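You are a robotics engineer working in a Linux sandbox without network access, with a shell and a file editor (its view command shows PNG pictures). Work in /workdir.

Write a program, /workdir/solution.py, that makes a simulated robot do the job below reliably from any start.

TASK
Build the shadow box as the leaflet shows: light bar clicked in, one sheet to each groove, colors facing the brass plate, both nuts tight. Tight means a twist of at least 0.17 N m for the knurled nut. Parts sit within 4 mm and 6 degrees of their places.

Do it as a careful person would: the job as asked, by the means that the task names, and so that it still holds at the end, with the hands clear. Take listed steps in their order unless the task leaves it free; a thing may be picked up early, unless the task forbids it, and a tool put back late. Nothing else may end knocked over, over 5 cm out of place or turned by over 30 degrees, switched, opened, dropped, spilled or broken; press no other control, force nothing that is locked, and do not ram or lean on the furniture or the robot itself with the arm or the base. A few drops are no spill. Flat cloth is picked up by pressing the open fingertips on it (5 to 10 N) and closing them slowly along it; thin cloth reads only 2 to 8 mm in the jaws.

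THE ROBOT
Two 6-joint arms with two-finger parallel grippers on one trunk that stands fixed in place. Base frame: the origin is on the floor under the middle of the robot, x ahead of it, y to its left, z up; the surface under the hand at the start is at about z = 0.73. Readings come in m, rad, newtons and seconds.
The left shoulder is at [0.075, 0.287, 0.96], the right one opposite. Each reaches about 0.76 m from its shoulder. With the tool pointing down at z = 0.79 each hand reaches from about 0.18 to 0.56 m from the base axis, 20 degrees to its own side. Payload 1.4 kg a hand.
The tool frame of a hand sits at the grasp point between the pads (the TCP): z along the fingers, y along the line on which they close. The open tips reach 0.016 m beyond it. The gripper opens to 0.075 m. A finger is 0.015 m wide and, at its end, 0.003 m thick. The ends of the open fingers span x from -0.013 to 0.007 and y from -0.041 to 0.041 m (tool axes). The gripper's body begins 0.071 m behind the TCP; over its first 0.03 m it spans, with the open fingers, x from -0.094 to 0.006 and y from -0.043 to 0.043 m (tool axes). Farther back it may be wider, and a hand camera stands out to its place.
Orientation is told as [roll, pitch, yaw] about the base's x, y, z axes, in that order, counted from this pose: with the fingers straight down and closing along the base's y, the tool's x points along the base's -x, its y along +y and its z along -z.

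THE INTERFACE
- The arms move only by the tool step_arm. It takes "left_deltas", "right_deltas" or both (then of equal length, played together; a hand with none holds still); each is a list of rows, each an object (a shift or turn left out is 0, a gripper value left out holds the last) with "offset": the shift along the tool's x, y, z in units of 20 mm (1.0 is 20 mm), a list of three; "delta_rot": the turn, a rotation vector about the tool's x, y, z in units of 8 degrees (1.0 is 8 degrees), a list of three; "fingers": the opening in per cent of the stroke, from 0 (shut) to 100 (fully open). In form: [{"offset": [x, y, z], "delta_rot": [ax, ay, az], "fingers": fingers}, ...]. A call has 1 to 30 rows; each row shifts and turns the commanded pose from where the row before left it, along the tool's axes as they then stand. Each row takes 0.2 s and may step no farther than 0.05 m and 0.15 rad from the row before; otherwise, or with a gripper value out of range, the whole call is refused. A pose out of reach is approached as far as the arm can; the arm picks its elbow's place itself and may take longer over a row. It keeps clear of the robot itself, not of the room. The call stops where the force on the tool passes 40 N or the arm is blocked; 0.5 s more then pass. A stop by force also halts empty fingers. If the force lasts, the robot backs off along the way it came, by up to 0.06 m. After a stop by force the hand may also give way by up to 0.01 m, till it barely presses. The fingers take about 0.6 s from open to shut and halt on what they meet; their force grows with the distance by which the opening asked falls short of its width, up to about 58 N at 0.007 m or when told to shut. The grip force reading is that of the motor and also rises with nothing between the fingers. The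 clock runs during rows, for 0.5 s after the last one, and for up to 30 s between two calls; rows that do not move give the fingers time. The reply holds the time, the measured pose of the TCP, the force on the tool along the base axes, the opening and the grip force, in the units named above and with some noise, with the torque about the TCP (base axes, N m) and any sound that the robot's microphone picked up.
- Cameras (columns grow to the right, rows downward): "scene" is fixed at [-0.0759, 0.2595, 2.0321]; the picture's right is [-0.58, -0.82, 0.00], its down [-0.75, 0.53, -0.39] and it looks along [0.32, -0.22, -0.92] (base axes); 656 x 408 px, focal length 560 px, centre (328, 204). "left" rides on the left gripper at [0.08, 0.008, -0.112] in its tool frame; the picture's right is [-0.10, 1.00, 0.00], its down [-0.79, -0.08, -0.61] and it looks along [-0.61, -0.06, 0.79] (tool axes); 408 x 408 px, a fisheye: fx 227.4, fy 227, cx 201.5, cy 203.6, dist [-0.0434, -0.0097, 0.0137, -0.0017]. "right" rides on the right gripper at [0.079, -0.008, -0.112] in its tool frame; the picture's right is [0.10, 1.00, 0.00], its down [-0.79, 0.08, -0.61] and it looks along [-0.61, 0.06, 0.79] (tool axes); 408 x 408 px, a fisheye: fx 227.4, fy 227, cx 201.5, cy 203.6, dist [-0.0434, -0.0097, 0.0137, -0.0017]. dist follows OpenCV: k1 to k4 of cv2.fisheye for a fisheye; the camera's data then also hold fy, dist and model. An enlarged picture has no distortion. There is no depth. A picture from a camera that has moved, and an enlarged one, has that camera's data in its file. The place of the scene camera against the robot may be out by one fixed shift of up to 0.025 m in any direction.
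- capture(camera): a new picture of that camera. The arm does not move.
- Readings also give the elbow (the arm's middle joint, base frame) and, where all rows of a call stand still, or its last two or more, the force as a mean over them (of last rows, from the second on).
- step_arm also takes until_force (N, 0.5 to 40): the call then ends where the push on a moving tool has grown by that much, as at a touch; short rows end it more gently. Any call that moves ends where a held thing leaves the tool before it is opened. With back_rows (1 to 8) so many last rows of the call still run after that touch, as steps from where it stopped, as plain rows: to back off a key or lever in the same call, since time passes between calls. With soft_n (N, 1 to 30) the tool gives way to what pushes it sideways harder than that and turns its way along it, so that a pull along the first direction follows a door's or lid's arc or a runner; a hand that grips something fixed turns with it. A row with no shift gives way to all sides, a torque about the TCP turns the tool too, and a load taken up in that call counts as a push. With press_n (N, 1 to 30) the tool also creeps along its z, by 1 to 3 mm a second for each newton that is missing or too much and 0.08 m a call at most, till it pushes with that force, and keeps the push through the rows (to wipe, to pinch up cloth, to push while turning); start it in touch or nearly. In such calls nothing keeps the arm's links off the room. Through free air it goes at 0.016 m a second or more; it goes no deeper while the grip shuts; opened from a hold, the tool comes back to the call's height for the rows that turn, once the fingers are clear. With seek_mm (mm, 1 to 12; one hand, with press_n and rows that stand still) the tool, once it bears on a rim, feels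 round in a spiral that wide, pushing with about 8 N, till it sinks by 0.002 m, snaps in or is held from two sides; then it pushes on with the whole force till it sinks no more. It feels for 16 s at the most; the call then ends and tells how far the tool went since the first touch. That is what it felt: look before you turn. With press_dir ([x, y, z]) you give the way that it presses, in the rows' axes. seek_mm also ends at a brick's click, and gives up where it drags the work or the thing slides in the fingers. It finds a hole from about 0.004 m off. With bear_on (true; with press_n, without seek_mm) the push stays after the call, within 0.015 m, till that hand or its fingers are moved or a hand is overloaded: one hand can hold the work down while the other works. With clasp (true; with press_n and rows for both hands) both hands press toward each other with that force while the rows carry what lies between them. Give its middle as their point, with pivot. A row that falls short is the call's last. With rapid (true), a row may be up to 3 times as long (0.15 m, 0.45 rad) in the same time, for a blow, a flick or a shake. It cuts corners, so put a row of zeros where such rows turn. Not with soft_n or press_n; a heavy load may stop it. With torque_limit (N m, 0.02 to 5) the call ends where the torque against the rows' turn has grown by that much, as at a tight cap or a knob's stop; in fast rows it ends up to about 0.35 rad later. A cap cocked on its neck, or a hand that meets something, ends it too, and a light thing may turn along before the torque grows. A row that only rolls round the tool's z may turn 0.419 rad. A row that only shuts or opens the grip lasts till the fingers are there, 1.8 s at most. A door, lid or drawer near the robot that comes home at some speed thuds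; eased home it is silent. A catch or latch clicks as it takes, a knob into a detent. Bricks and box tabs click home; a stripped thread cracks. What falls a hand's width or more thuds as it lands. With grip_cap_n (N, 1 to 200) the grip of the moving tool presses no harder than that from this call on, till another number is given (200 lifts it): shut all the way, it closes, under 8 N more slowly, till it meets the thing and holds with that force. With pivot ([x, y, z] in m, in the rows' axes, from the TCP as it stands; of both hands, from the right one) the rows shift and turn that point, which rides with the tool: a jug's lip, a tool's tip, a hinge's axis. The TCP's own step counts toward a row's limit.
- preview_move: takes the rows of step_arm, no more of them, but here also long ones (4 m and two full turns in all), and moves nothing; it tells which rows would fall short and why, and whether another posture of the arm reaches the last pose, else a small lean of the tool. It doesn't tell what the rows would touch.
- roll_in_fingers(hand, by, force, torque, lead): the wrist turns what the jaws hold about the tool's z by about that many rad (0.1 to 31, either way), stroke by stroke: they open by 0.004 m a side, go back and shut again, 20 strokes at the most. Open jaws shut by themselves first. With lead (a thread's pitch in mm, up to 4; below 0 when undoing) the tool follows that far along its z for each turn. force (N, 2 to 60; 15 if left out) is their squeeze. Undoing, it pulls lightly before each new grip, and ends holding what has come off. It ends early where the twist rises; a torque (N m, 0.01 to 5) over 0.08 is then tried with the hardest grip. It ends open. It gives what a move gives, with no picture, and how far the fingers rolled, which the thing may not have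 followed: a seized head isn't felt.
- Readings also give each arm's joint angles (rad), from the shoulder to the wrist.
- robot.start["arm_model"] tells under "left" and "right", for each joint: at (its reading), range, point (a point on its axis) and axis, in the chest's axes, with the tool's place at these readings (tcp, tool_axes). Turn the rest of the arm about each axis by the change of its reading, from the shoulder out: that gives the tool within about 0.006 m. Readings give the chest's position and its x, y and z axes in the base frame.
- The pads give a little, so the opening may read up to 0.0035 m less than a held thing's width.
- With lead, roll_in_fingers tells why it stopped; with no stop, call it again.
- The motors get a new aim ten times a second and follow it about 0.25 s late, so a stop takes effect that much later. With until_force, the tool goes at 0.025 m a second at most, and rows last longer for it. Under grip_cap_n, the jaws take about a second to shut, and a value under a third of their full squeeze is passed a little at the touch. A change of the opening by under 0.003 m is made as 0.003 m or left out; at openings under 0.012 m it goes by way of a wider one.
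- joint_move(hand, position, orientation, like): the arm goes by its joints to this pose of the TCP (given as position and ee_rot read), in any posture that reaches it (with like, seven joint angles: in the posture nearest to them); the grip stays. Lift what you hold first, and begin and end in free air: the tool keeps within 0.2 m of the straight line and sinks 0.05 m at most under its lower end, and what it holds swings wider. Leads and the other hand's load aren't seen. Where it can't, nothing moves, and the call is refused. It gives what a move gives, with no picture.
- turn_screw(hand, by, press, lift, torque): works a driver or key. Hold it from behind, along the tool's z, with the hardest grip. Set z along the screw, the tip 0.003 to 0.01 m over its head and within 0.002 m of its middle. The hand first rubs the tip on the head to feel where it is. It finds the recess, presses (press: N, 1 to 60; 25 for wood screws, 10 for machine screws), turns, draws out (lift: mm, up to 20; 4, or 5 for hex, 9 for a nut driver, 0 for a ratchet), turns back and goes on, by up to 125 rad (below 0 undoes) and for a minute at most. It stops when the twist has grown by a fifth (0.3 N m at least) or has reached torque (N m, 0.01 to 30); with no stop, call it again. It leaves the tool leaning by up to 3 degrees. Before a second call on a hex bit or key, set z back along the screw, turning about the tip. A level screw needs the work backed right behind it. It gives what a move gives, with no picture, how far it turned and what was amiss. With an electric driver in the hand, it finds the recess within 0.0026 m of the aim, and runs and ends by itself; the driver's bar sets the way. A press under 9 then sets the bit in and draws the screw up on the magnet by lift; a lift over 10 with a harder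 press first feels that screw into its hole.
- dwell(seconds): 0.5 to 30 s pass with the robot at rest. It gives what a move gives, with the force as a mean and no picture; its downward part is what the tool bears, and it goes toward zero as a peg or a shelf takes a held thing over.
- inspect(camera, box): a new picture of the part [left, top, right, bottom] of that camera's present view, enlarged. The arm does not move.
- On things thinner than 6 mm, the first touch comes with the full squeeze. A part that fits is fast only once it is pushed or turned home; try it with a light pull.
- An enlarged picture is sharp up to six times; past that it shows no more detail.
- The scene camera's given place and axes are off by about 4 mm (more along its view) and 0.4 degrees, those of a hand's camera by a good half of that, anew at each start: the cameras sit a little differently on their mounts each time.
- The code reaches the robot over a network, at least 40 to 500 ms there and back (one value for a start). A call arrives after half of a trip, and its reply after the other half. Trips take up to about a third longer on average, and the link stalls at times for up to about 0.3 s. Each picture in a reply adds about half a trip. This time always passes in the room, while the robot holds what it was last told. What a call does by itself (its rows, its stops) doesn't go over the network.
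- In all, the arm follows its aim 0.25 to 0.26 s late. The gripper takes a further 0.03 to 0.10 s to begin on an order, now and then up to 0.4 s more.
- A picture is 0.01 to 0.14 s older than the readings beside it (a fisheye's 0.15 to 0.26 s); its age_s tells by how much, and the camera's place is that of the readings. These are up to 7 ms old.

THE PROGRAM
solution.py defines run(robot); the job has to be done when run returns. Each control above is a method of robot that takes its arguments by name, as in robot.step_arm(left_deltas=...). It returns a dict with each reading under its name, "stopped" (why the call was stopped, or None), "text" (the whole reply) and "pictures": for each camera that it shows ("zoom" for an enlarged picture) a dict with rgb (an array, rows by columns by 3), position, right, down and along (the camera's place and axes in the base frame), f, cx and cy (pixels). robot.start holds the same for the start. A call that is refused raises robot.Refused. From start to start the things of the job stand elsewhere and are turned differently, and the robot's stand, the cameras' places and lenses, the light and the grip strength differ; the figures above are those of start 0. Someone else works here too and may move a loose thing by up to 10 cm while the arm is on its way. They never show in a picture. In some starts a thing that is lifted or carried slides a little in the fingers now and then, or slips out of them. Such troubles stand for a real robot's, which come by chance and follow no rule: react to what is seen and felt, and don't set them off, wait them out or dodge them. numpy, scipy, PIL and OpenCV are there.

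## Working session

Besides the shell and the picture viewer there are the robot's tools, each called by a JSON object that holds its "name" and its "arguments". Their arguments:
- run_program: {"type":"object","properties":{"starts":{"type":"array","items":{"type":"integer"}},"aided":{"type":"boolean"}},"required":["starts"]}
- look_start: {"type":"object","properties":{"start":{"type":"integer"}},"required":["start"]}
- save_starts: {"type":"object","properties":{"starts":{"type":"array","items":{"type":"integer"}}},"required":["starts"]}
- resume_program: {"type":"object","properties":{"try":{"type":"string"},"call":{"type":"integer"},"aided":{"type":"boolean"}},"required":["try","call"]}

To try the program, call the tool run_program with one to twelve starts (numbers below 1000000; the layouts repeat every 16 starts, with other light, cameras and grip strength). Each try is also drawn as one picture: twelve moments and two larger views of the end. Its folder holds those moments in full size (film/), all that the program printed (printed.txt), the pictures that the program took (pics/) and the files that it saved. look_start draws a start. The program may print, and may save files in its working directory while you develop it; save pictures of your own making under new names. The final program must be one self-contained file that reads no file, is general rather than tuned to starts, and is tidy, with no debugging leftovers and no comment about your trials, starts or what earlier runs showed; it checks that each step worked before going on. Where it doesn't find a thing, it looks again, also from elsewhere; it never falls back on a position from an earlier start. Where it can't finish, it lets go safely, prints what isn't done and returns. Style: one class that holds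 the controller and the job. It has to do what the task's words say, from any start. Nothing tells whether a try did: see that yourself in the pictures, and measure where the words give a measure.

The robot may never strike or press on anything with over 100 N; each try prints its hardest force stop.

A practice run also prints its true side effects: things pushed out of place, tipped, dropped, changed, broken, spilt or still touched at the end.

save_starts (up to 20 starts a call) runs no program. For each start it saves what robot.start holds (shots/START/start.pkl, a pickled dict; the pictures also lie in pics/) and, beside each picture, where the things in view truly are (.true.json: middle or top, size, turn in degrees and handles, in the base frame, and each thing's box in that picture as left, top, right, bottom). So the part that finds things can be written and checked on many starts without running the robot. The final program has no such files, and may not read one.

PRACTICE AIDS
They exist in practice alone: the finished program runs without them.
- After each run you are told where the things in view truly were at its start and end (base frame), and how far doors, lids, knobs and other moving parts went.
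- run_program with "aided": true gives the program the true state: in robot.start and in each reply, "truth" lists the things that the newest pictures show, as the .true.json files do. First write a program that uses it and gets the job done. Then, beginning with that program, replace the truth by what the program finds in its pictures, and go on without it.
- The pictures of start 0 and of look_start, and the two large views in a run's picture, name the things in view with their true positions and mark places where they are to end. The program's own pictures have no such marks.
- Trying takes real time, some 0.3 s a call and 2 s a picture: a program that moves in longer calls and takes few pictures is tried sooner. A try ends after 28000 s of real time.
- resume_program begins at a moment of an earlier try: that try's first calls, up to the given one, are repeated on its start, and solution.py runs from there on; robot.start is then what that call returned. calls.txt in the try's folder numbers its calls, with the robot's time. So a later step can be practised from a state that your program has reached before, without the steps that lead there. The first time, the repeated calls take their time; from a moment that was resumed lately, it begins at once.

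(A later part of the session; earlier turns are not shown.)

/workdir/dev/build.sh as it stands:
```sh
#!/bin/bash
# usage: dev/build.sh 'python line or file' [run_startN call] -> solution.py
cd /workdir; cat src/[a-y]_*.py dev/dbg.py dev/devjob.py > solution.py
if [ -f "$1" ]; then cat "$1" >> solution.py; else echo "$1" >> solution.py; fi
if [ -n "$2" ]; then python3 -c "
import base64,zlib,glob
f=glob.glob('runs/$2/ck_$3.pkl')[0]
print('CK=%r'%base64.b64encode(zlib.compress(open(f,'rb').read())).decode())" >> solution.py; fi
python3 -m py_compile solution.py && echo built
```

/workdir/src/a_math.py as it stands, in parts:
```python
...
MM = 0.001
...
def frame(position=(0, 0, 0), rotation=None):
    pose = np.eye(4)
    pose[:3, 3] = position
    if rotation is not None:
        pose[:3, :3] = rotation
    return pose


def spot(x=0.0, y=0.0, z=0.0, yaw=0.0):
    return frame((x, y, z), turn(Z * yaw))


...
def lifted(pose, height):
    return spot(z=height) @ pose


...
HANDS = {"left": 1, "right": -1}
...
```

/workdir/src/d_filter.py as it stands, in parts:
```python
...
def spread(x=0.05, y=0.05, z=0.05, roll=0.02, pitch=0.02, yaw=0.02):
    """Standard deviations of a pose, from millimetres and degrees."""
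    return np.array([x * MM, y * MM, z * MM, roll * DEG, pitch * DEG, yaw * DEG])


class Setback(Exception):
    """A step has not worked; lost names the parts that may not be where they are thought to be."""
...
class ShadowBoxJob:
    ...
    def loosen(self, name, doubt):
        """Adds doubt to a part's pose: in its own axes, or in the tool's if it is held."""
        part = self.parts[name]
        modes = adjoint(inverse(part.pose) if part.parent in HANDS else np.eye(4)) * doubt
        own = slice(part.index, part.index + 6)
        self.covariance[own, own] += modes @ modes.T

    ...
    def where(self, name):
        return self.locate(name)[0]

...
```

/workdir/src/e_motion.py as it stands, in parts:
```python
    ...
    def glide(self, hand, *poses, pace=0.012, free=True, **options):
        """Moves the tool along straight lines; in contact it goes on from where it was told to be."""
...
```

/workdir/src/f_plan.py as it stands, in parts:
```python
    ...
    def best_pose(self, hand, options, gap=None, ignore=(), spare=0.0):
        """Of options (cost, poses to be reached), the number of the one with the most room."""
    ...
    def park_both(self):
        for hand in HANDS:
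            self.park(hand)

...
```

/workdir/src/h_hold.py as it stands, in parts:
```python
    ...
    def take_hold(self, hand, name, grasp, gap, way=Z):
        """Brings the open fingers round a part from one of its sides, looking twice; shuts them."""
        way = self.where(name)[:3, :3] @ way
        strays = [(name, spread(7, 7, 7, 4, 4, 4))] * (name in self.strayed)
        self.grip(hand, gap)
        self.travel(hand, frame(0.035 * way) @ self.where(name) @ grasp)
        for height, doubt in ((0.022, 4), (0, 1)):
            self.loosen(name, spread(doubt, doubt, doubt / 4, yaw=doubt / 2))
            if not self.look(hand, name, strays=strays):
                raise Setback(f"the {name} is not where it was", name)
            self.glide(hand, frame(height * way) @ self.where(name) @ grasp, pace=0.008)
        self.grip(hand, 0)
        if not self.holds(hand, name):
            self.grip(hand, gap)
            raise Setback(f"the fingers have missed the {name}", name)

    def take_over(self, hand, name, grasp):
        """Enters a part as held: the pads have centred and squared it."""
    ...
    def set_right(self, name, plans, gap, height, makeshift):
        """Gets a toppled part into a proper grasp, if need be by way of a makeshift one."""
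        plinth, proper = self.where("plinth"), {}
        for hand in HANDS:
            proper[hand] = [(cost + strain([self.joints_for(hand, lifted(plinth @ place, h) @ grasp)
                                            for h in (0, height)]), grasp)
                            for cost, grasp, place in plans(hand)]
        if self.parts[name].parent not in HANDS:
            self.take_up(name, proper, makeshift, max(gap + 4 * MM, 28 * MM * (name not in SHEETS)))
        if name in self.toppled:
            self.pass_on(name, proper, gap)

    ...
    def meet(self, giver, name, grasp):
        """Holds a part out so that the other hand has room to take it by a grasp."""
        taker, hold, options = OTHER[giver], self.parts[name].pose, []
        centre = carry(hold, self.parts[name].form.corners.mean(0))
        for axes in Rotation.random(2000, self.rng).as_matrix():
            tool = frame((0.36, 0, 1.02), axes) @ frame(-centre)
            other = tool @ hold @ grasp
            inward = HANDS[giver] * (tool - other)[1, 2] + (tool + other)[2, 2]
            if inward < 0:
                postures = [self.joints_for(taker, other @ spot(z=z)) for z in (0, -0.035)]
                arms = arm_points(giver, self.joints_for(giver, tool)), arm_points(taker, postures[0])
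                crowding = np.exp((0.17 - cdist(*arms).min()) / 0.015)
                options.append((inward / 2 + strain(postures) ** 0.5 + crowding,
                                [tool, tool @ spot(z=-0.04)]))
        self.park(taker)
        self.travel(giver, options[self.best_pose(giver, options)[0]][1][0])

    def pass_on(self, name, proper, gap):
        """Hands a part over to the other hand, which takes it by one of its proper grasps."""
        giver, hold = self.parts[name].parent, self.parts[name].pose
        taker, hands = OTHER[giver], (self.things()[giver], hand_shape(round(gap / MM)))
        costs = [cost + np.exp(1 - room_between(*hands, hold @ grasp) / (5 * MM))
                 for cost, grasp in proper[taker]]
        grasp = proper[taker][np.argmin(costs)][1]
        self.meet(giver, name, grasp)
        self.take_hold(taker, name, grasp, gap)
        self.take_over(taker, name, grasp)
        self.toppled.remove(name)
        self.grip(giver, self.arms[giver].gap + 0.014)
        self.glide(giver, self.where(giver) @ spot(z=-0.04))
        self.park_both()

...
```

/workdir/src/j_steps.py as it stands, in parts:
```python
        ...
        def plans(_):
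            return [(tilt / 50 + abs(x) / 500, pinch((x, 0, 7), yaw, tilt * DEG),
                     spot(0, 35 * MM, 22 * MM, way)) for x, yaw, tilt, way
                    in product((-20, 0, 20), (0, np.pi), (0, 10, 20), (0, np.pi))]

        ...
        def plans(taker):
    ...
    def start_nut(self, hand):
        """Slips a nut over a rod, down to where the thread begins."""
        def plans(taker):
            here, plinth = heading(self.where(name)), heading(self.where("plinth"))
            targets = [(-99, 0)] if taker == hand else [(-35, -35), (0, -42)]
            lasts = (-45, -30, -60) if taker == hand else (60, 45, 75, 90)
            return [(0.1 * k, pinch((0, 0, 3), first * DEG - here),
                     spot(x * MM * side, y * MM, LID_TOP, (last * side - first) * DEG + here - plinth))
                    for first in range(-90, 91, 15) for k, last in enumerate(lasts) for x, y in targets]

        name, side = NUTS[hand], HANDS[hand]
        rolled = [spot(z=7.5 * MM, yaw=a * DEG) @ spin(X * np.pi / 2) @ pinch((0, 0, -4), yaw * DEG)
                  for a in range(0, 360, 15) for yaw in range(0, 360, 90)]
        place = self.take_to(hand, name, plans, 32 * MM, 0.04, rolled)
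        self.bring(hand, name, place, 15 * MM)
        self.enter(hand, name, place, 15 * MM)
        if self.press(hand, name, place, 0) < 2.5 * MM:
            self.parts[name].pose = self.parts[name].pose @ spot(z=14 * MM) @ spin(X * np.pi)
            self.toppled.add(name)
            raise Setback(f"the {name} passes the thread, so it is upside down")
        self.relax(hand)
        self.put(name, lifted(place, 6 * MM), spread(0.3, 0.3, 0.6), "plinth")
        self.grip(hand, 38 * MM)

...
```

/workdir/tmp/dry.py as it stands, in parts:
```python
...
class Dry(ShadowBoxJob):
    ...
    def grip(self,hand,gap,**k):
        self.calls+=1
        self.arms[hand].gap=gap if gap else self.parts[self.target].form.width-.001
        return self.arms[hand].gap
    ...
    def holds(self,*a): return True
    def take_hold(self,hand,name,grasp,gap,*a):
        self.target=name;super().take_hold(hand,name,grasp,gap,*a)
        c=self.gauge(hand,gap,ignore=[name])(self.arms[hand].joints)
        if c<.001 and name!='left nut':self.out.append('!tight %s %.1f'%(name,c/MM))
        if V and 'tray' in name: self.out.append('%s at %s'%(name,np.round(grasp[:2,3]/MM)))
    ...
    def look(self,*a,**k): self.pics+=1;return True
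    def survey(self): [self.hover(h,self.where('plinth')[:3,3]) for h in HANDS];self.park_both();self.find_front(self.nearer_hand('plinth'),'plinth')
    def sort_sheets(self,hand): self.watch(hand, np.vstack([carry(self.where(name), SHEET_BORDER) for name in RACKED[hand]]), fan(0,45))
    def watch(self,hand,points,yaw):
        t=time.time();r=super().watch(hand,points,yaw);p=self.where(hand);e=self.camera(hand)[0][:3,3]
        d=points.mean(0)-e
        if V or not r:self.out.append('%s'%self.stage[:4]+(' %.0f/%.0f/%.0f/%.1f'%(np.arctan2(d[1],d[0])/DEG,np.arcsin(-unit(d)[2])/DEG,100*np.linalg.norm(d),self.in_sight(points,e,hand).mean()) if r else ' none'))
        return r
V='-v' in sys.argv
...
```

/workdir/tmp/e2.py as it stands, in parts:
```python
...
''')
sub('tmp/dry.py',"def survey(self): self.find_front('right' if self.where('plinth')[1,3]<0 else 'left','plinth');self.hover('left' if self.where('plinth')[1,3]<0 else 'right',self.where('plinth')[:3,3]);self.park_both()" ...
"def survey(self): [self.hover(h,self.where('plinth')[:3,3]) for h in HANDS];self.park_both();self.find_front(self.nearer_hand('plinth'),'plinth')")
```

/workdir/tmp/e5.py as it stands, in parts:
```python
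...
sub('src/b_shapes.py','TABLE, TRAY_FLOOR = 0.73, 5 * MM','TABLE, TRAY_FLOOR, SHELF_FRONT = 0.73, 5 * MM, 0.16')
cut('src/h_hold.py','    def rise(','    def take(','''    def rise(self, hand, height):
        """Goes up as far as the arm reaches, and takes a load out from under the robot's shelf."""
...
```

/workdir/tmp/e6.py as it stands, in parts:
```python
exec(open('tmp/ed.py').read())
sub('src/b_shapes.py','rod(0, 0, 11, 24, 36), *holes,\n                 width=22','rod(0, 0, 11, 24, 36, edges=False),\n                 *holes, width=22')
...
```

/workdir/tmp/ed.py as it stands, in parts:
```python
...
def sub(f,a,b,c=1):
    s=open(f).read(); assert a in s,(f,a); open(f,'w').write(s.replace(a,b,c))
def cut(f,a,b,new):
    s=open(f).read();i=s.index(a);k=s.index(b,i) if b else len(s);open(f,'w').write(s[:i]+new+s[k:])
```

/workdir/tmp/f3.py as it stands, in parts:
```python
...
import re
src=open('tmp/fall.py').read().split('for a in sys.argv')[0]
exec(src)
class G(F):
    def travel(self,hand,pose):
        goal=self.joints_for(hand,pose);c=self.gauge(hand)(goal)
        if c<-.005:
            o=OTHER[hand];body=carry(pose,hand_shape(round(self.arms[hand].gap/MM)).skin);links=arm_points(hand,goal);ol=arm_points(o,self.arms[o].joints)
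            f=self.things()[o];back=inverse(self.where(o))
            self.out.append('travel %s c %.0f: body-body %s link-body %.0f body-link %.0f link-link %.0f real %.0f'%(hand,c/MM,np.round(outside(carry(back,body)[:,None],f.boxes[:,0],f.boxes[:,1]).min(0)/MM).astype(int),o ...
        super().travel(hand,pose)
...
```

```bash
cd /workdir && cat > tmp/e1.py <<'EOF'
exec(open('tmp/ed.py').read())
cut('src/h_hold.py','        plinth, proper = self.where("plinth"), {}','        if self.parts[name].parent not in HANDS:','''        self.park_both()
        plinth, proper = self.where("plinth"), {hand: [] for hand in HANDS}
        for hand in HANDS:
            for cost, grasp, place in plans(hand):
                option = cost, [lifted(plinth @ place, h) @ grasp for h in (0, height)]
                proper[hand].append((self.best_pose(hand, [option], gap - 6 * MM, [name])[1], grasp))
''')
cut('src/h_hold.py','    def take_hold(','        self.grip(hand, 0)\n        if not self.holds','''    def take_hold(self, hand, name, grasp, gap, way=Z, start=0.035):
        """Brings the open fingers round a part, looking at it on the way, and shuts them."""
        way = self.where(name)[:3, :3] @ way
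        strays = [(name, spread(7, 7, 7, 4, 4, 4))] * (name in self.strayed)
        self.grip(hand, gap)
        self.travel(hand, frame(start * way) @ self.where(name) @ grasp)
        for height in [*np.arange(0.022, start, 0.03)[::-1], 0]:
            doubt = 4 if height else 1
            self.loosen(name, spread(doubt, doubt, doubt / 4, yaw=doubt / 2))
            if not self.look(hand, name, strays=strays):
                raise Setback(f"the {name} is not where it was", name)
            self.glide(hand, frame(height * way) @ self.where(name) @ grasp, pace=0.008)
''')
sub('src/h_hold.py','''        self.take_hold(taker, name, grasp, gap)
        self.take_over(taker''','''        self.take_hold(taker, name, grasp, gap, start=0.075)
        self.take_over(taker''')
sub('src/h_hold.py','''other @ spot(z=z)) for z in (0, -0.035)]''','''other @ spot(z=z)) for z in (0, -0.075)]''')
sub('tmp/dry.py','''def take_hold(self,hand,name,grasp,gap,*a):
        self.target=name;super().take_hold(hand,name,grasp,gap,*a)''','''def take_hold(self,hand,name,grasp,gap,*a,**k):
        self.target=name;super().take_hold(hand,name,grasp,gap,*a,**k)''')
sub('tmp/fall.py','''def take_hold(self,hand,name,grasp,gap,*a):
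        super().take_hold(hand,name,grasp,gap,*a)''','''def take_hold(self,hand,name,grasp,gap,*a,**k):
        super().take_hold(hand,name,grasp,gap,*a,**k)''')
EOF
python3 tmp/e1.py && dev/build.sh '' && (python3 tmp/fall.py 1:rim2 1:rim 1:moon 9:bar 2:rim2 3:rim & python3 tmp/fall.py 4:side 4:side- 2:back 3:moon+ 5:rim2; wait)
```

```text
built
4:side | 4s | l tip[  0  21 110] dir[ 0.   0.3 -1. ] room 16
1:rim2 | 7s | r tip[ 0 -4  8] dir[ 0.  0. -1.] room 25 | !tight right nut -25.2 | l tip[0 0 3] dir[-0.  -0.8 -0.6] room 20 | hands -0.9 | !tight release right nut -2.3 | r tip[0 0 3] dir[ 0.  0. -1.] room 24
4:side- | 5s | l tip[  0  21 110] dir[ 0.2 -0.5 -0.8] room 13 | r tip[  0 -21 110] dir[ 0.  0. -1.] room 19
1:rim | 6s | r tip[ 1 -4  8] dir[ 0.1  0.2 -1. ] room 34 | l tip[0 0 3] dir[-0.2 -0.8 -0.5] room 32 | hands 4.5
2:back | 7s | r tip[-64   0  15] dir[ 0.4 -0.6 -0.7] room 35 | !tight back board -10.5 | l tip[-15   0 100] dir[ 0.3 -0.3 -0.9] room 23 | hands 18.6
1:moon | 11s | l tip[64  0 15] dir[-0.3  0.6 -0.8] room 23 | !tight moon -9.1 | r tip[ 15   0 100] dir[ 0.9  0.4 -0.2] room 7 | hands 22.2
3:moon+ | 7s | l tip[-64   0  39] dir[ 0.5 -0.6 -0.6] room 23 | r tip[ 30   0 100] dir[ 0.6  0.5 -0.7] room 32 | hands 28.5
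9:bar | 7s | !tight light bar 0.3 | r tip[35 -3  9] dir[ 0.  0. -1.] room 21 | !tight light bar -10.9 | l tip[-20   0   7] dir[ 0.9  0.  -0.3] room 26 | hands 16.0 | !room  right 1 j4
5:rim2 | 8s | r tip[ 0 -4  8] dir[ 0.  0. -1.] room 25 | !tight right nut -25.2 | l tip[0 0 3] dir[-0.1 -0.8 -0.6] room 30 | hands -0.9 | !tight release right nut -2.3 | r tip[0 0 3] dir[ 0.  0. -1.] room 29
2:rim2 | 7s | r tip[ 0 -4  8] dir[ 0.  0. -1.] room 25 | !tight right nut -25.2 | l tip[0 0 3] dir[-0.1 -0.8 -0.6] room 30 | hands -0.9 | !tight release right nut -2.3 | r tip[0 0 3] dir[ 0.  0. -1.] room 27
3:rim | 6s | r tip[ 0 -4  8] dir[ 0.  0. -1.] room 33 | l tip[0 0 3] dir[-0.1 -0.9 -0.4] room 26 | hands 4.5
```

```bash
cd /workdir && sed -i 's/pinch((0, 0, -4), yaw \* DEG)/pinch(0 * Z, yaw * DEG)/' src/j_steps.py && dev/build.sh '' && (python3 tmp/fall.py 1:rim2 1:rim & python3 tmp/dry.py 0 9 23 38; wait); cat tmp/s.sh; cat dev/e20.py
```

```text
built
1:rim2 | 8s | r tip[0 0 8] dir[ 0.  0. -1.] room 25 | !tight right nut -25.2 | l tip[0 0 3] dir[-0.  -0.8 -0.6] room 20 | hands -0.1 | !tight release right nut -2.3 | r tip[0 0 3] dir[ 0.  0. -1.] room 24
1:rim | 6s | r tip[0 0 8] dir[ 0.3  0.4 -0.9] room 26 | l tip[0 0 3] dir[-0.1 -0.7 -0.7] room 27 | hands 6.6
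0: rows 2923 44s | !tight release light bar -5.2 | !room sheets apart left 0 j4
9: rows 3183 52s | !tight light bar 0.3 | !tight light bar -10.9 | !room light bar right 1 j4
23: rows 2920 36s | ligh none
38: rows 2785 35s | ligh none
#!/bin/bash
# s.sh RUN [pattern]: summary of a batch
for d in $(ls -dv /workdir/runs/$1_start*); do echo "--${d##*start}: $(grep '^==' $d/log.txt | grep -v recovery | tail -1 | cut -c4-) $(tail -1 $d/log.txt | cut -c1-12)"; grep -E "${2:-^!!|FAIL|NONE|step_arm: [^h]|thud|\?\?}" $d/log.txt | sed 's/  */ /g; s/; the commanded pose is now the measured one//; s/\[ /[/g' | cut -c1-${W:-130} | uniq | head -${N:-8}; done
def body(j):
    steps = dict(j.steps()); rng = np.random.default_rng(int(abs(j.robot.start['left_position'][0]) * 1e6))
    for t in ['find the parts', 'turn the plinth', 'tell the sheets apart']: assert j.attempt(steps[t])
    for t, name, lo, hi in [('start the right nut', 'right nut', 9, 16), ('start the left nut', 'left nut', 9, 16), ('put on the lid', 'lid', 8, 16), ('click in the light bar', 'light bar', 8, 16), ('slide in the back board', 'back board', 8, 20), ('set in the right side', 'right side', 7, 15), ('set in the left side', 'left side', 7, 15), ('slide in the moon', 'moon', 8, 20), ('slide in the squirrel', 'squirrel', 8, 20)]:
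        k = int(rng.integers(lo, hi)); DROPS[name] = [k]; j.robot.capture(camera='scene'); old = j.robot.truth
        try: steps[t]()
        except Setback as e: pass
        try:
            j.recover(()); j.missing.add(name); j.parts[name].parent = None; j.park_both()
        except Setback as e: say('PROBE', e)
        j.robot.capture(camera='scene')
        say('PROBE', name, k, [(n['name'], np.round(np.array(n['centre']) * 1000).astype(int).tolist(), n['yaw'], n['tilt']) for n in j.robot.truth if not any(o['name'] == n['name'] and np.linalg.norm(np.subtract(o['centre'], n['centre'])) < .006 and abs(o['tilt'] - n['tilt']) < 4 for o in old)])
    j.robot.inspect(camera='scene', box=[200, 60, 560, 380])
```

```bash
cd /workdir && head -12 dev/off.py; diff <(sed -n '/def fit_bar/,/has not clicked/p' tmp/src_041/j_steps.py) <(sed -n '/def fit_bar/,/has not clicked/p' src/j_steps.py); sed -n '/    def take(/,/return place/p' tmp/src_041/h_hold.py; python3 tmp/dry.py -v 0 | cut -c1-900
```

```text
import pickle,json,time,glob,sys
exec(''.join(open(f).read() for f in sorted(glob.glob('/workdir/src/[a-y]_*.py'))+['/workdir/dev/dbg.py']))
def forms(n):
    if n=="scene": return None
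    if n=='plinth': return PLINTH
    if 'side' in n: return SIDE
    if 'nut' in n: return NUT
    if n=='lid': return LID
    if n.endswith('bar'): return BAR
    if n=='paper tray': return PAPER_TRAY
    if n=='wood tray': return WOOD_TRAY
    return SHEET
1a2,6
>         def plans(_):
>             return [(tilt / 50 + abs(x) / 500, pinch((x, 0, 7), yaw, tilt * DEG),
>                      spot(0, 35 * MM, 22 * MM, way)) for x, yaw, tilt, way
>                     in product((-20, 0, 20), (0, np.pi), (0, 10, 20), (0, np.pi))]
> 
3,13c8,13
<         if self.parts[name].parent != "left":
<             self.begin("right", name)
<             if self.parts[name].parent == "wood tray":
<                 self.fetch_tray("right", 0)
<             if self.where(name)[2, 2] < 0.8:
<                 self.right_bar()
<         hand = "left" if self.load("left") else "right"
<         plans = [(tilt / 50 + abs(x) / 500, pinch((x, 0, 7), yaw, tilt * DEG),
<                   spot(0, 35 * MM, 22 * MM, way))
<                  for x in (-20, 0, 20) for yaw in (0, np.pi) for tilt in (0, 10, 20) for way in (0, np.pi)]
<         place = self.take(hand, name, plans, 16 * MM, 0.04)
---
>         self.begin(name)
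>         if self.parts[name].parent == "wood tray":
>             self.fetch_tray("right", 0)
>         lying = [spin(-X * np.pi / 2) @ pinch((x, -9, -2.8), yaw, tilt * DEG)
>                  for tilt in (0, 10) for x in both(35) for yaw in (0, np.pi)]
>         hand, place = self.take(name, "right", plans, 16 * MM, 0.04, lying)
    def take(self, hand, name, plans, gap, height):
        """Picks a part up by the best of some plans (cost, grasp, place); returns the place."""
        self.begin(hand, name)
        here, plinth, held = self.where(name), self.where("plinth"), name in self.load(hand)
        if held:
            plans = [(0, inverse(self.parts[name].pose), place) for _, _, place in plans]
        options = [(cost - 0.1 * here[:3, 0] @ (plinth @ place)[:3, 0],
                    [pose @ grasp for pose in (here, lifted(here, 0.035), plinth @ place,
                                               lifted(plinth @ place, height))][2 * held:])
                   for cost, grasp, place in plans]
        _, grasp, place = plans[self.best_pose(hand, options, gap - 6 * MM, [name])[0]]
        if not held:
            self.take_hold(hand, name, grasp, gap)
            self.take_over(hand, name, grasp)
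            if height:
                self.rise(hand, height)
        return place
0: rows 2923 40s | part 100/68/29/0.5 | ligh -75/38/36/0.8 | !tight release light bar -5.2 | righ -75/38/36/1.0 | left 75/38/36/1.0 | paper tray at [ 56. 158.] | !room sheets apart left 0 j4 | shee -0/53/23/1.0 | shee 0/53/23/1.0 | back -50/23/36/1.0 | moon 65/23/36/1.0 | fir 65/23/36/0.8 | squi 65/23/36/1.0 | cat 65/23/36/1.0 | rabb 65/23/36/1.0 | fron -65/23/36/1.0 | lid -60/23/36/0.5 | paper tray at [-56. 158.]
```

```bash
cd /workdir && dev/build.sh ''
```

```text
built
```

{"name": "run_program", "arguments": {"starts": [47,9,25,23,26,28,36,37,38,48], "aided": true}}

```text
start 47: the program ran to its end; ended at 20 s after 9 calls; force stops 0; side effects: none; picture: runs/044_start47/film.png
truly, at the start (base frame, m): shadow box plinth middle [0.366, -0.026, 0.813], turned -83.0 degrees; grooved side middle [0.285, 0.195, 0.801], turned -90.0 degrees; grooved side middle [0.435, 0.195, 0.801], turned -90.0 degrees; rabbit paper-cut middle [0.362, 0.328, 0.791], turned -90.0 degrees; cat paper-cut middle [0.486, 0.328, 0.791], turned -90.0 degrees; squirrel paper-cut middle [0.238, 0.328, 0.791], turned -90.0 degrees; fir paper-cut middle [0.424, 0.328, 0.791], turned -90.0 degrees; moon paper-cut middle [0.299, 0.328, 0.791], turned -90.0 degrees; front pane middle [0.434, -0.296, 0.791], turned -89.0 degrees; back board middle [0.484, -0.295, 0.791], turned -89.0 degrees; shadow box lid middle [0.271, -0.298, 0.753], turned -89.0 degrees; light bar middle [0.378, -0.297, 0.744], turned -89.0 degrees; knurled nut middle [0.395, -0.194, 0.742], turned 5.0 degrees; knurled nut middle [0.38, -0.398, 0.742], turned 91.0 degrees; woodwork tray middle [0.354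, -0.297, 0.742], turned -89.0 degrees; paper-cut tray middle [0.36, 0.29, 0.742], turned -90.0 degrees
truly, at the end (base frame, m): shadow box plinth middle [0.366, -0.026, 0.813], turned -83.0 degrees; grooved side middle [0.285, 0.195, 0.801], turned -90.0 degrees; grooved side middle [0.435, 0.195, 0.801], turned -90.0 degrees; rabbit paper-cut middle [0.362, 0.328, 0.791], turned -90.0 degrees; cat paper-cut middle [0.486, 0.328, 0.791], turned -90.0 degrees; squirrel paper-cut middle [0.238, 0.328, 0.791], turned -90.0 degrees; fir paper-cut middle [0.424, 0.328, 0.791], turned -90.0 degrees; moon paper-cut middle [0.299, 0.328, 0.791], turned -90.0 degrees; front pane middle [0.434, -0.296, 0.791], turned -89.0 degrees; back board middle [0.484, -0.295, 0.791], turned -89.0 degrees; shadow box lid middle [0.271, -0.298, 0.753], turned -89.0 degrees; light bar middle [0.378, -0.297, 0.744], turned -89.0 degrees; knurled nut middle [0.395, -0.194, 0.742], turned 5.0 degrees; knurled nut middle [0.38, -0.398, 0.742], turned 91.0 degrees; shadow box leaflet middle [0.67, 0.028, 0.863], turned -101.0 degrees; woodwork tray middle [0.354, -0.297, 0.742], turned -89.0 degrees
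ValueError: operands could not be broadcast together with shapes (75,14) (188,14)

start 9: the program ran to its end; ended at 19 s after 9 calls; force stops 0; side effects: none; picture: runs/044_start9/film.png
truly, at the start (base frame, m): shadow box plinth middle [0.303, 0.01, 0.813], turned -6.0 degrees; grooved side middle [0.235, 0.195, 0.801], turned -90.0 degrees; grooved side middle [0.385, 0.195, 0.801], turned -90.0 degrees; rabbit paper-cut middle [0.312, 0.328, 0.791], turned -90.0 degrees; cat paper-cut middle [0.436, 0.328, 0.791], turned -90.0 degrees; squirrel paper-cut middle [0.188, 0.328, 0.791], turned -90.0 degrees; fir paper-cut middle [0.374, 0.328, 0.791], turned -90.0 degrees; moon paper-cut middle [0.249, 0.328, 0.791], turned -90.0 degrees; front pane middle [0.385, -0.288, 0.791], turned -90.0 degrees; back board middle [0.435, -0.289, 0.791], turned -90.0 degrees; shadow box lid middle [0.222, -0.287, 0.753], turned -90.0 degrees; light bar middle [0.315, -0.265, 0.739], turned 87.0 degrees; knurled nut middle [0.431, -0.402, 0.742], turned -17.0 degrees; knurled nut middle [0.328, -0.389, 0.742], turned 90.0 degrees; woodwork tray middle [0.305, -0.288, 0.742], turned -90.0 degrees; paper-cut tray middle [0.31, 0.29, 0.742], turned -90.0 degrees
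truly, at the end (base frame, m): shadow box plinth middle [0.303, 0.01, 0.813], turned -6.0 degrees; grooved side middle [0.235, 0.195, 0.801], turned -90.0 degrees; grooved side middle [0.385, 0.195, 0.801], turned -90.0 degrees; rabbit paper-cut middle [0.312, 0.328, 0.791], turned -90.0 degrees; cat paper-cut middle [0.436, 0.328, 0.791], turned -90.0 degrees; squirrel paper-cut middle [0.188, 0.328, 0.791], turned -90.0 degrees; fir paper-cut middle [0.374, 0.328, 0.791], turned -90.0 degrees; moon paper-cut middle [0.249, 0.328, 0.791], turned -90.0 degrees; front pane middle [0.385, -0.288, 0.791], turned -90.0 degrees; back board middle [0.435, -0.289, 0.791], turned -90.0 degrees; shadow box lid middle [0.222, -0.287, 0.753], turned -90.0 degrees; light bar middle [0.315, -0.265, 0.739], turned 87.0 degrees; knurled nut middle [0.431, -0.402, 0.742], turned -17.0 degrees; knurled nut middle [0.328, -0.389, 0.742], turned 90.0 degrees; shadow box leaflet middle [0.591, 0.046, 0.863], turned -94.0 degrees; paper-cut tray middle [0.31, 0.29, 0.742], turned -90.0 degrees
ValueError: operands could not be broadcast together with shapes (75,14) (188,14)

start 25: the program ran to its end; ended at 19 s after 9 calls; force stops 0; side effects: none; picture: runs/044_start25/film.png
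truly, at the start (base frame, m): shadow box plinth middle [0.303, 0.01, 0.813], turned -6.0 degrees; grooved side middle [0.235, 0.195, 0.801], turned -90.0 degrees; grooved side middle [0.385, 0.195, 0.801], turned -90.0 degrees; rabbit paper-cut middle [0.312, 0.328, 0.791], turned -90.0 degrees; cat paper-cut middle [0.436, 0.328, 0.791], turned -90.0 degrees; squirrel paper-cut middle [0.188, 0.328, 0.791], turned -90.0 degrees; fir paper-cut middle [0.374, 0.328, 0.791], turned -90.0 degrees; moon paper-cut middle [0.249, 0.328, 0.791], turned -90.0 degrees; front pane middle [0.385, -0.288, 0.791], turned -90.0 degrees; back board middle [0.435, -0.289, 0.791], turned -90.0 degrees; shadow box lid middle [0.222, -0.287, 0.753], turned -90.0 degrees; light bar middle [0.315, -0.265, 0.739], turned 87.0 degrees; knurled nut middle [0.431, -0.402, 0.742], turned -17.0 degrees; knurled nut middle [0.328, -0.389, 0.742], turned 90.0 degrees; woodwork tray middle [0.305, -0.288, 0.742], turned -90.0 degrees; paper-cut tray middle [0.31, 0.29, 0.742], turned -90.0 degrees
truly, at the end (base frame, m): shadow box plinth middle [0.303, 0.01, 0.813], turned -6.0 degrees; grooved side middle [0.235, 0.195, 0.801], turned -90.0 degrees; grooved side middle [0.385, 0.195, 0.801], turned -90.0 degrees; rabbit paper-cut middle [0.312, 0.328, 0.791], turned -90.0 degrees; cat paper-cut middle [0.436, 0.328, 0.791], turned -90.0 degrees; squirrel paper-cut middle [0.188, 0.328, 0.791], turned -90.0 degrees; fir paper-cut middle [0.374, 0.328, 0.791], turned -90.0 degrees; moon paper-cut middle [0.249, 0.328, 0.791], turned -90.0 degrees; front pane middle [0.385, -0.288, 0.791], turned -90.0 degrees; back board middle [0.435, -0.289, 0.791], turned -90.0 degrees; shadow box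 lid middle [0.222, -0.287, 0.753], turned -90.0 degrees; light bar middle [0.315, -0.265, 0.739], turned 87.0 degrees; knurled nut middle [0.431, -0.402, 0.742], turned -17.0 degrees; knurled nut middle [0.328, -0.389, 0.742], turned 90.0 degrees; shadow box leaflet middle [0.591, 0.046, 0.863], turned -94.0 degrees; woodwork tray middle [0.305, -0.288, 0.742], turned -90.0 degrees
ValueError: operands could not be broadcast together with shapes (75,14) (188,14)

start 23: the program ran to its end; ended at 20 s after 9 calls; force stops 0; side effects: none; picture: runs/044_start23/film.png
truly, at the start (base frame, m): shadow box plinth middle [0.451, -0.071, 0.813], turned 87.0 degrees; grooved side middle [0.331, 0.113, 0.801], turned -86.0 degrees; grooved side middle [0.481, 0.123, 0.801], turned -86.0 degrees; rabbit paper-cut middle [0.399, 0.251, 0.791], turned -86.0 degrees; cat paper-cut middle [0.523, 0.259, 0.791], turned -86.0 degrees; squirrel paper-cut middle [0.275, 0.242, 0.791], turned -86.0 degrees; fir paper-cut middle [0.461, 0.255, 0.791], turned -86.0 degrees; moon paper-cut middle [0.336, 0.246, 0.791], turned -86.0 degrees; front pane middle [0.489, -0.4, 0.791], turned -90.0 degrees; back board middle [0.539, -0.4, 0.791], turned -90.0 degrees; shadow box lid middle [0.327, -0.4, 0.753], turned -90.0 degrees; light bar middle [0.434, -0.4, 0.744], turned -90.0 degrees; knurled nut middle [0.529, -0.293, 0.742], turned 24.0 degrees; knurled nut middle [0.464, -0.299, 0.742], turned 4.0 degrees; paper-cut tray middle [0.399, 0.213, 0.742], turned -86.0 degrees; woodwork tray middle [0.41, -0.4, 0.742], turned -90.0 degrees
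truly, at the end (base frame, m): shadow box plinth middle [0.451, -0.071, 0.813], turned 87.0 degrees; grooved side middle [0.331, 0.113, 0.801], turned -86.0 degrees; grooved side middle [0.481, 0.123, 0.801], turned -86.0 degrees; rabbit paper-cut middle [0.399, 0.251, 0.791], turned -86.0 degrees; cat paper-cut middle [0.523, 0.259, 0.791], turned -86.0 degrees; squirrel paper-cut middle [0.275, 0.242, 0.791], turned -86.0 degrees; fir paper-cut middle [0.461, 0.255, 0.791], turned -86.0 degrees; moon paper-cut middle [0.336, 0.246, 0.791], turned -86.0 degrees; front pane middle [0.489, -0.4, 0.791], turned -90.0 degrees; back board middle [0.539, -0.4, 0.791], turned -90.0 degrees; shadow box lid middle [0.327, -0.4, 0.753], turned -90.0 degrees; light bar middle [0.434, -0.4, 0.744], turned -90.0 degrees; knurled nut middle [0.529, -0.293, 0.742], turned 24.0 degrees; knurled nut middle [0.464, -0.299, 0.742], turned 4.0 degrees; paper-cut tray middle [0.399, 0.213, 0.742], turned -86.0 degrees; shadow box leaflet middle [0.704, -0.078, 0.863], turned -90.0 degrees
ValueError: operands could not be broadcast together with shapes (75,14) (188,14)

start 26: the program ran to its end; ended at 18 s after 9 calls; force stops 0; side effects: none; picture: runs/044_start26/film.png
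truly, at the start (base frame, m): shadow box plinth middle [0.48, -0.045, 0.813], turned 77.0 degrees; grooved side middle [0.385, 0.145, 0.801], turned -90.0 degrees; grooved side middle [0.535, 0.145, 0.801], turned -90.0 degrees; rabbit paper-cut middle [0.462, 0.278, 0.791], turned -90.0 degrees; cat paper-cut middle [0.586, 0.278, 0.791], turned -90.0 degrees; squirrel paper-cut middle [0.338, 0.278, 0.791], turned -90.0 degrees; fir paper-cut middle [0.524, 0.278, 0.791], turned -90.0 degrees; moon paper-cut middle [0.399, 0.278, 0.791], turned -90.0 degrees; front pane middle [0.539, -0.35, 0.791], turned -90.0 degrees; back board middle [0.589, -0.35, 0.791], turned -90.0 degrees; shadow box lid middle [0.377, -0.35, 0.753], turned -90.0 degrees; light bar middle [0.484, -0.35, 0.744], turned -90.0 degrees; knurled nut middle [0.559, -0.242, 0.742], turned -30.0 degrees; knurled nut middle [0.484, -0.451, 0.742], turned 90.0 degrees; woodwork tray middle [0.46, -0.35, 0.742], turned -90.0 degrees; paper-cut tray middle [0.46, 0.24, 0.742], turned -90.0 degrees
truly, at the end (base frame, m): shadow box plinth middle [0.48, -0.045, 0.813], turned 77.0 degrees; grooved side middle [0.385, 0.145, 0.801], turned -90.0 degrees; grooved side middle [0.535, 0.145, 0.801], turned -90.0 degrees; rabbit paper-cut middle [0.462, 0.278, 0.791], turned -90.0 degrees; cat paper-cut middle [0.586, 0.278, 0.791], turned -90.0 degrees; squirrel paper-cut middle [0.338, 0.278, 0.791], turned -90.0 degrees; fir paper-cut middle [0.524, 0.278, 0.791], turned -90.0 degrees; moon paper-cut middle [0.399, 0.278, 0.791], turned -90.0 degrees; front pane middle [0.539, -0.35, 0.791], turned -90.0 degrees; back board middle [0.589, -0.35, 0.791], turned -90.0 degrees; shadow box lid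 middle [0.377, -0.35, 0.753], turned -90.0 degrees; light bar middle [0.484, -0.35, 0.744], turned -90.0 degrees; knurled nut middle [0.559, -0.242, 0.742], turned -30.0 degrees; knurled nut middle [0.484, -0.451, 0.742], turned 90.0 degrees; woodwork tray middle [0.46, -0.35, 0.742], turned -90.0 degrees; paper-cut tray middle [0.46, 0.24, 0.742], turned -90.0 degrees
ValueError: operands could not be broadcast together with shapes (75,14) (188,14)

start 28: the program ran to its end; ended at 15 s after 9 calls; force stops 0; side effects: none; picture: runs/044_start28/film.png
truly, at the start (base frame, m): shadow box plinth middle [0.488, -0.068, 0.813], turned 166.0 degrees; grooved side middle [0.435, 0.145, 0.801], turned -90.0 degrees; grooved side middle [0.585, 0.145, 0.801], turned -90.0 degrees; rabbit paper-cut middle [0.512, 0.278, 0.791], turned -90.0 degrees; cat paper-cut middle [0.636, 0.278, 0.791], turned -90.0 degrees; squirrel paper-cut middle [0.388, 0.278, 0.791], turned -90.0 degrees; fir paper-cut middle [0.574, 0.278, 0.791], turned -90.0 degrees; moon paper-cut middle [0.449, 0.278, 0.791], turned -90.0 degrees; front pane middle [0.589, -0.35, 0.791], turned -90.0 degrees; back board middle [0.639, -0.35, 0.791], turned -90.0 degrees; shadow box lid middle [0.427, -0.35, 0.753], turned -90.0 degrees; light bar middle [0.534, -0.35, 0.744], turned -90.0 degrees; knurled nut middle [0.534, -0.249, 0.742], turned 90.0 degrees; knurled nut middle [0.608, -0.455, 0.742], turned 126.0 degrees; paper-cut tray middle [0.51, 0.24, 0.742], turned -90.0 degrees; woodwork tray middle [0.51, -0.35, 0.742], turned -90.0 degrees
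truly, at the end (base frame, m): shadow box plinth middle [0.488, -0.068, 0.813], turned 166.0 degrees; grooved side middle [0.435, 0.145, 0.801], turned -90.0 degrees; grooved side middle [0.585, 0.145, 0.801], turned -90.0 degrees; rabbit paper-cut middle [0.512, 0.278, 0.791], turned -90.0 degrees; cat paper-cut middle [0.636, 0.278, 0.791], turned -90.0 degrees; squirrel paper-cut middle [0.388, 0.278, 0.791], turned -90.0 degrees; fir paper-cut middle [0.574, 0.278, 0.791], turned -90.0 degrees; moon paper-cut middle [0.449, 0.278, 0.791], turned -90.0 degrees; front pane middle [0.589, -0.35, 0.791], turned -90.0 degrees; back board middle [0.639, -0.35, 0.791], turned -90.0 degrees; shadow box lid middle [0.427, -0.35, 0.753], turned -90.0 degrees; light bar middle [0.534, -0.35, 0.744], turned -90.0 degrees; knurled nut middle [0.534, -0.249, 0.742], turned 90.0 degrees; knurled nut middle [0.608, -0.455, 0.742], turned 126.0 degrees; paper-cut tray middle [0.51, 0.24, 0.742], turned -90.0 degrees; woodwork tray middle [0.51, -0.35, 0.742], turned -90.0 degrees
ValueError: operands could not be broadcast together with shapes (75,14) (188,14)

start 36: the program ran to its end; ended at 17 s after 9 calls; force stops 0; side effects: none; picture: runs/044_start36/film.png
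truly, at the start (base frame, m): shadow box plinth middle [0.405, 0.001, 0.813], turned 42.0 degrees; grooved side middle [0.385, 0.195, 0.801], turned -90.0 degrees; grooved side middle [0.535, 0.195, 0.801], turned -90.0 degrees; rabbit paper-cut middle [0.462, 0.328, 0.791], turned -90.0 degrees; cat paper-cut middle [0.586, 0.328, 0.791], turned -90.0 degrees; squirrel paper-cut middle [0.338, 0.328, 0.791], turned -90.0 degrees; fir paper-cut middle [0.524, 0.328, 0.791], turned -90.0 degrees; moon paper-cut middle [0.399, 0.328, 0.791], turned -90.0 degrees; front pane middle [0.536, -0.3, 0.791], turned -90.0 degrees; back board middle [0.586, -0.3, 0.791], turned -90.0 degrees; shadow box lid middle [0.377, -0.3, 0.753], turned -90.0 degrees; light bar middle [0.484, -0.3, 0.744], turned -90.0 degrees; knurled nut middle [0.499, -0.186, 0.742], turned -105.0 degrees; knurled nut middle [0.484, -0.401, 0.742], turned 90.0 degrees; paper-cut tray middle [0.46, 0.29, 0.742], turned -90.0 degrees; woodwork tray middle [0.46, -0.3, 0.742], turned -90.0 degrees
truly, at the end (base frame, m): shadow box plinth middle [0.405, 0.001, 0.813], turned 42.0 degrees; grooved side middle [0.385, 0.195, 0.801], turned -90.0 degrees; grooved side middle [0.535, 0.195, 0.801], turned -90.0 degrees; rabbit paper-cut middle [0.462, 0.328, 0.791], turned -90.0 degrees; cat paper-cut middle [0.586, 0.328, 0.791], turned -90.0 degrees; squirrel paper-cut middle [0.338, 0.328, 0.791], turned -90.0 degrees; fir paper-cut middle [0.524, 0.328, 0.791], turned -90.0 degrees; moon paper-cut middle [0.399, 0.328, 0.791], turned -90.0 degrees; front pane middle [0.536, -0.3, 0.791], turned -90.0 degrees; back board middle [0.586, -0.3, 0.791], turned -90.0 degrees; shadow box lid middle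 [0.377, -0.3, 0.753], turned -90.0 degrees; light bar middle [0.484, -0.3, 0.744], turned -90.0 degrees; knurled nut middle [0.499, -0.186, 0.742], turned -105.0 degrees; knurled nut middle [0.484, -0.401, 0.742], turned 90.0 degrees; woodwork tray middle [0.46, -0.3, 0.742], turned -90.0 degrees; shadow box leaflet middle [0.743, -0.127, 0.863], turned -87.0 degrees
ValueError: operands could not be broadcast together with shapes (75,14) (188,14)

start 37: the program ran to its end; ended at 20 s after 9 calls; force stops 0; side effects: none; picture: runs/044_start37/film.png
truly, at the start (base frame, m): shadow box plinth middle [0.32, -0.131, 0.813], turned -32.0 degrees; grooved side middle [0.285, 0.095, 0.801], turned -90.0 degrees; grooved side middle [0.435, 0.095, 0.801], turned -90.0 degrees; rabbit paper-cut middle [0.362, 0.228, 0.791], turned -90.0 degrees; cat paper-cut middle [0.486, 0.228, 0.791], turned -90.0 degrees; squirrel paper-cut middle [0.238, 0.228, 0.791], turned -90.0 degrees; fir paper-cut middle [0.424, 0.228, 0.791], turned -90.0 degrees; moon paper-cut middle [0.299, 0.228, 0.791], turned -90.0 degrees; front pane middle [0.436, -0.4, 0.791], turned -90.0 degrees; back board middle [0.486, -0.4, 0.791], turned -90.0 degrees; shadow box lid middle [0.277, -0.4, 0.753], turned -90.0 degrees; light bar middle [0.384, -0.4, 0.744], turned -90.0 degrees; knurled nut middle [0.384, -0.299, 0.742], turned 90.0 degrees; knurled nut middle [0.375, -0.514, 0.742], turned 14.0 degrees; woodwork tray middle [0.36, -0.4, 0.742], turned -90.0 degrees; paper-cut tray middle [0.36, 0.19, 0.742], turned -90.0 degrees
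truly, at the end (base frame, m): shadow box plinth middle [0.32, -0.131, 0.813], turned -32.0 degrees; grooved side middle [0.285, 0.095, 0.801], turned -90.0 degrees; grooved side middle [0.435, 0.095, 0.801], turned -90.0 degrees; rabbit paper-cut middle [0.362, 0.228, 0.791], turned -90.0 degrees; cat paper-cut middle [0.486, 0.228, 0.791], turned -90.0 degrees; squirrel paper-cut middle [0.238, 0.228, 0.791], turned -90.0 degrees; fir paper-cut middle [0.424, 0.228, 0.791], turned -90.0 degrees; moon paper-cut middle [0.299, 0.228, 0.791], turned -90.0 degrees; front pane middle [0.436, -0.4, 0.791], turned -90.0 degrees; back board middle [0.486, -0.4, 0.791], turned -90.0 degrees; shadow box lid middle [0.277, -0.4, 0.753], turned -90.0 degrees; light bar middle [0.384, -0.4, 0.744], turned -90.0 degrees; knurled nut middle [0.384, -0.299, 0.742], turned 90.0 degrees; knurled nut middle [0.375, -0.514, 0.742], turned 14.0 degrees; shadow box leaflet middle [0.654, -0.027, 0.863], turned -95.0 degrees; paper-cut tray middle [0.36, 0.19, 0.742], turned -90.0 degrees
ValueError: operands could not be broadcast together with shapes (75,14) (188,14)

start 38: the program ran to its end; ended at 17 s after 9 calls; force stops 0; side effects: none; picture: runs/044_start38/film.png
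truly, at the start (base frame, m): shadow box plinth middle [0.401, 0.011, 0.813], turned -28.0 degrees; grooved side middle [0.335, 0.195, 0.801], turned -90.0 degrees; grooved side middle [0.485, 0.195, 0.801], turned -90.0 degrees; rabbit paper-cut middle [0.412, 0.328, 0.791], turned -90.0 degrees; cat paper-cut middle [0.536, 0.328, 0.791], turned -90.0 degrees; squirrel paper-cut middle [0.288, 0.328, 0.791], turned -90.0 degrees; fir paper-cut middle [0.474, 0.328, 0.791], turned -90.0 degrees; moon paper-cut middle [0.349, 0.328, 0.791], turned -90.0 degrees; front pane middle [0.487, -0.3, 0.791], turned -89.0 degrees; back board middle [0.537, -0.299, 0.791], turned -89.0 degrees; shadow box lid middle [0.324, -0.304, 0.753], turned -89.0 degrees; light bar middle [0.431, -0.302, 0.744], turned -89.0 degrees; knurled nut middle [0.469, -0.193, 0.742], turned -141.0 degrees; knurled nut middle [0.433, -0.403, 0.742], turned 91.0 degrees; woodwork tray middle [0.407, -0.302, 0.742], turned -89.0 degrees; paper-cut tray middle [0.41, 0.29, 0.742], turned -90.0 degrees
truly, at the end (base frame, m): shadow box plinth middle [0.401, 0.011, 0.813], turned -28.0 degrees; grooved side middle [0.335, 0.195, 0.801], turned -90.0 degrees; grooved side middle [0.485, 0.195, 0.801], turned -90.0 degrees; rabbit paper-cut middle [0.412, 0.328, 0.791], turned -90.0 degrees; cat paper-cut middle [0.536, 0.328, 0.791], turned -90.0 degrees; squirrel paper-cut middle [0.288, 0.328, 0.791], turned -90.0 degrees; fir paper-cut middle [0.474, 0.328, 0.791], turned -90.0 degrees; moon paper-cut middle [0.349, 0.328, 0.791], turned -90.0 degrees; front pane middle [0.487, -0.3, 0.791], turned -89.0 degrees; back board middle [0.537, -0.299, 0.791], turned -89.0 degrees; shadow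 box lid middle [0.324, -0.304, 0.753], turned -89.0 degrees; light bar middle [0.431, -0.302, 0.744], turned -89.0 degrees; knurled nut middle [0.469, -0.193, 0.742], turned -141.0 degrees; knurled nut middle [0.433, -0.403, 0.742], turned 91.0 degrees; woodwork tray middle [0.407, -0.302, 0.742], turned -89.0 degrees; shadow box leaflet middle [0.706, 0.007, 0.863], turned -95.0 degrees
ValueError: operands could not be broadcast together with shapes (75,14) (188,14)

start 48: the program ran to its end; ended at 18 s after 9 calls; force stops 0; side effects: none; picture: runs/044_start48/film.png
truly, at the start (base frame, m): shadow box plinth middle [0.324, -0.066, 0.813], turned -170.0 degrees; grooved side middle [0.235, 0.145, 0.801], turned -90.0 degrees; grooved side middle [0.385, 0.145, 0.801], turned -90.0 degrees; rabbit paper-cut middle [0.312, 0.278, 0.791], turned -90.0 degrees; cat paper-cut middle [0.436, 0.278, 0.791], turned -90.0 degrees; squirrel paper-cut middle [0.188, 0.278, 0.791], turned -90.0 degrees; fir paper-cut middle [0.374, 0.278, 0.791], turned -90.0 degrees; moon paper-cut middle [0.249, 0.278, 0.791], turned -90.0 degrees; front pane middle [0.385, -0.33, 0.791], turned -92.0 degrees; back board middle [0.433, -0.332, 0.791], turned -92.0 degrees; shadow box lid middle [0.222, -0.324, 0.753], turned -92.0 degrees; light bar middle [0.329, -0.328, 0.744], turned -92.0 degrees; knurled nut middle [0.333, -0.227, 0.742], turned 88.0 degrees; knurled nut middle [0.326, -0.429, 0.742], turned 88.0 degrees; woodwork tray middle [0.305, -0.327, 0.742], turned -92.0 degrees; paper-cut tray middle [0.31, 0.24, 0.742], turned -90.0 degrees
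truly, at the end (base frame, m): shadow box plinth middle [0.324, -0.066, 0.813], turned -170.0 degrees; grooved side middle [0.235, 0.145, 0.801], turned -90.0 degrees; grooved side middle [0.385, 0.145, 0.801], turned -90.0 degrees; rabbit paper-cut middle [0.312, 0.278, 0.791], turned -90.0 degrees; cat paper-cut middle [0.436, 0.278, 0.791], turned -90.0 degrees; squirrel paper-cut middle [0.188, 0.278, 0.791], turned -90.0 degrees; fir paper-cut middle [0.374, 0.278, 0.791], turned -90.0 degrees; moon paper-cut middle [0.249, 0.278, 0.791], turned -90.0 degrees; front pane middle [0.385, -0.33, 0.791], turned -92.0 degrees; back board middle [0.433, -0.332, 0.791], turned -92.0 degrees; shadow box lid middle [0.222, -0.324, 0.753], turned -92.0 degrees; light bar middle [0.329, -0.328, 0.744], turned -92.0 degrees; knurled nut middle [0.333, -0.227, 0.742], turned 88.0 degrees; knurled nut middle [0.326, -0.429, 0.742], turned 88.0 degrees; shadow box leaflet middle [0.608, -0.153, 0.863], turned -87.0 degrees; woodwork tray middle [0.305, -0.327, 0.742], turned -92.0 degrees
ValueError: operands could not be broadcast together with shapes (75,14) (188,14)
```

```bash
cd /workdir && grep ERROR runs/044_start47/log.txt; diff <(sed -n '/^def template/,/return marks/p' tmp/src_041/c_vision.py) <(sed -n '/^def template/,/return marks/p' src/c_vision.py); diff tmp/src_041/g_find.py src/g_find.py | head -120
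```

```text
!! ERROR run body run attempt f survey find pick_out pick_out ValueError: operands could not be broadcast together with shapes (75,14) (188,14)  
36c36,37
<         self.put(name, pose, spread(12 if self.parts[name].form is BAR else 4, 4, 0.3, yaw=2.5))
---
>         doubt = spread(12 if self.parts[name].form is BAR else 4, 4, 0.3, yaw=2.5)
>         self.put(name, pose, spread(7, 7, 6, 5, 5, 5) if name in self.strayed else doubt)
46c47,50
<         """The better fit of a part to a close-up: at this pose, or turned half round."""
---
>         """The better fit of a part to a close-up: at this pose, or turned half round.
> 
>         A sheet's outline is the same either way, so it is taken to face the robot as before.
>         """
52c56,57
<             fits.append(self.match(picture, self.woodwork(name)))
---
>             if name not in SHEETS or self.where(name)[1, 0] < 0:
>                 fits.append(self.match(picture, self.woodwork(name)))
64c69
<             if name in LOOSE and other != name and other in (*BASES, "lid"):
---
>             if name not in BASES and other != name and other in (*BASES, "lid"):
70,73c75,79
<     def taken(self, point, but):
<         """Tells if some other part is at a point."""
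<         return any(outside(carry(inverse(self.where(name)), point), *box) < 3 * MM
<                    for name, form in self.things().items() if name != but for box in form.boxes)
---
>     def taken(self, points, *but):
>         """Tells for each point if some other thing is there."""
>         return np.any([outside(carry(inverse(self.where(name)), points), *box) < 3 * MM
>                        for name, form in self.things().items() if name not in but
>                        for box in form.boxes], axis=0)
81c87,89
<         for poses in islice(linked([[settled]], guesses), 9):
---
>         leaning = [lifted(settled, 0.017) @ spin(form.along * angle * DEG)
>                    for angle in (-33, 33, -55, 55) if form in (SIDE, SHEET)]
>         for poses in islice(linked([[settled, *leaning]], guesses), 9):
115c123,126
<                     self.attach(name, bearer, spread(1.5, 1.5, 0.3, yaw=1))
---
>                     tilt = 2 if name in self.strayed else 0.02
>                     self.attach(name, bearer, spread(1.5, 1.5, 0.3 + tilt, tilt, tilt, 1))
>                 self.toppled -= {name}
>                 self.toppled |= {name} if self.where(name)[2, 2] < 0.97 else set()
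123,125c134,137
<         pose, (low, high) = self.where(name), self.parts[name].form.boxes[0]
<         across, yaw = np.cross(Z, pose[:3, 0]) @ pose[:3, :3], heading(pose) / DEG
<         spots = [(low + high) / 2 + (high - low) * (a * X + b * across)
---
>         pose, form = self.where(name), self.parts[name].form
>         along, (low, high) = pose[:3, :3] @ form.along, form.boxes[0]
>         across, yaw = np.cross(Z, along) @ pose[:3, :3], np.arctan2(along[1], along[0]) / DEG
>         spots = [(low + high) / 2 + (high - low) * (a * form.along + b * across)
181c193
<     def begin(self, hand, name):
---
>     def begin(self, name, hand=None):
186,187c198,200
<             self.find(hand, name)
<         self.park(OTHER[hand])
---
>             self.find(self.nearer_hand(name), name)
>         if hand:
>             self.park(OTHER[hand])
```

```bash
cd /workdir && sed -i 's/for angle in (-33, 33, -55, 55) if form in (SIDE, SHEET)\]/for angle in (-33, 33, -55, 55) if name not in (*BASES, *LOOSE)]/' src/g_find.py && grep -n "form in\|form ==\|form !=" src/*.py; dev/build.sh ''
```

```text
src/d_filter.py:68:        for name, form in LOOSE.items():
src/d_filter.py:185:        for name, form in self.things().items():
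src/f_plan.py:23:        for name, form in self.things().items():
src/g_find.py:68:        for other, form in self.things().items():
src/g_find.py:78:                       for name, form in self.things().items() if name not in but
built
```

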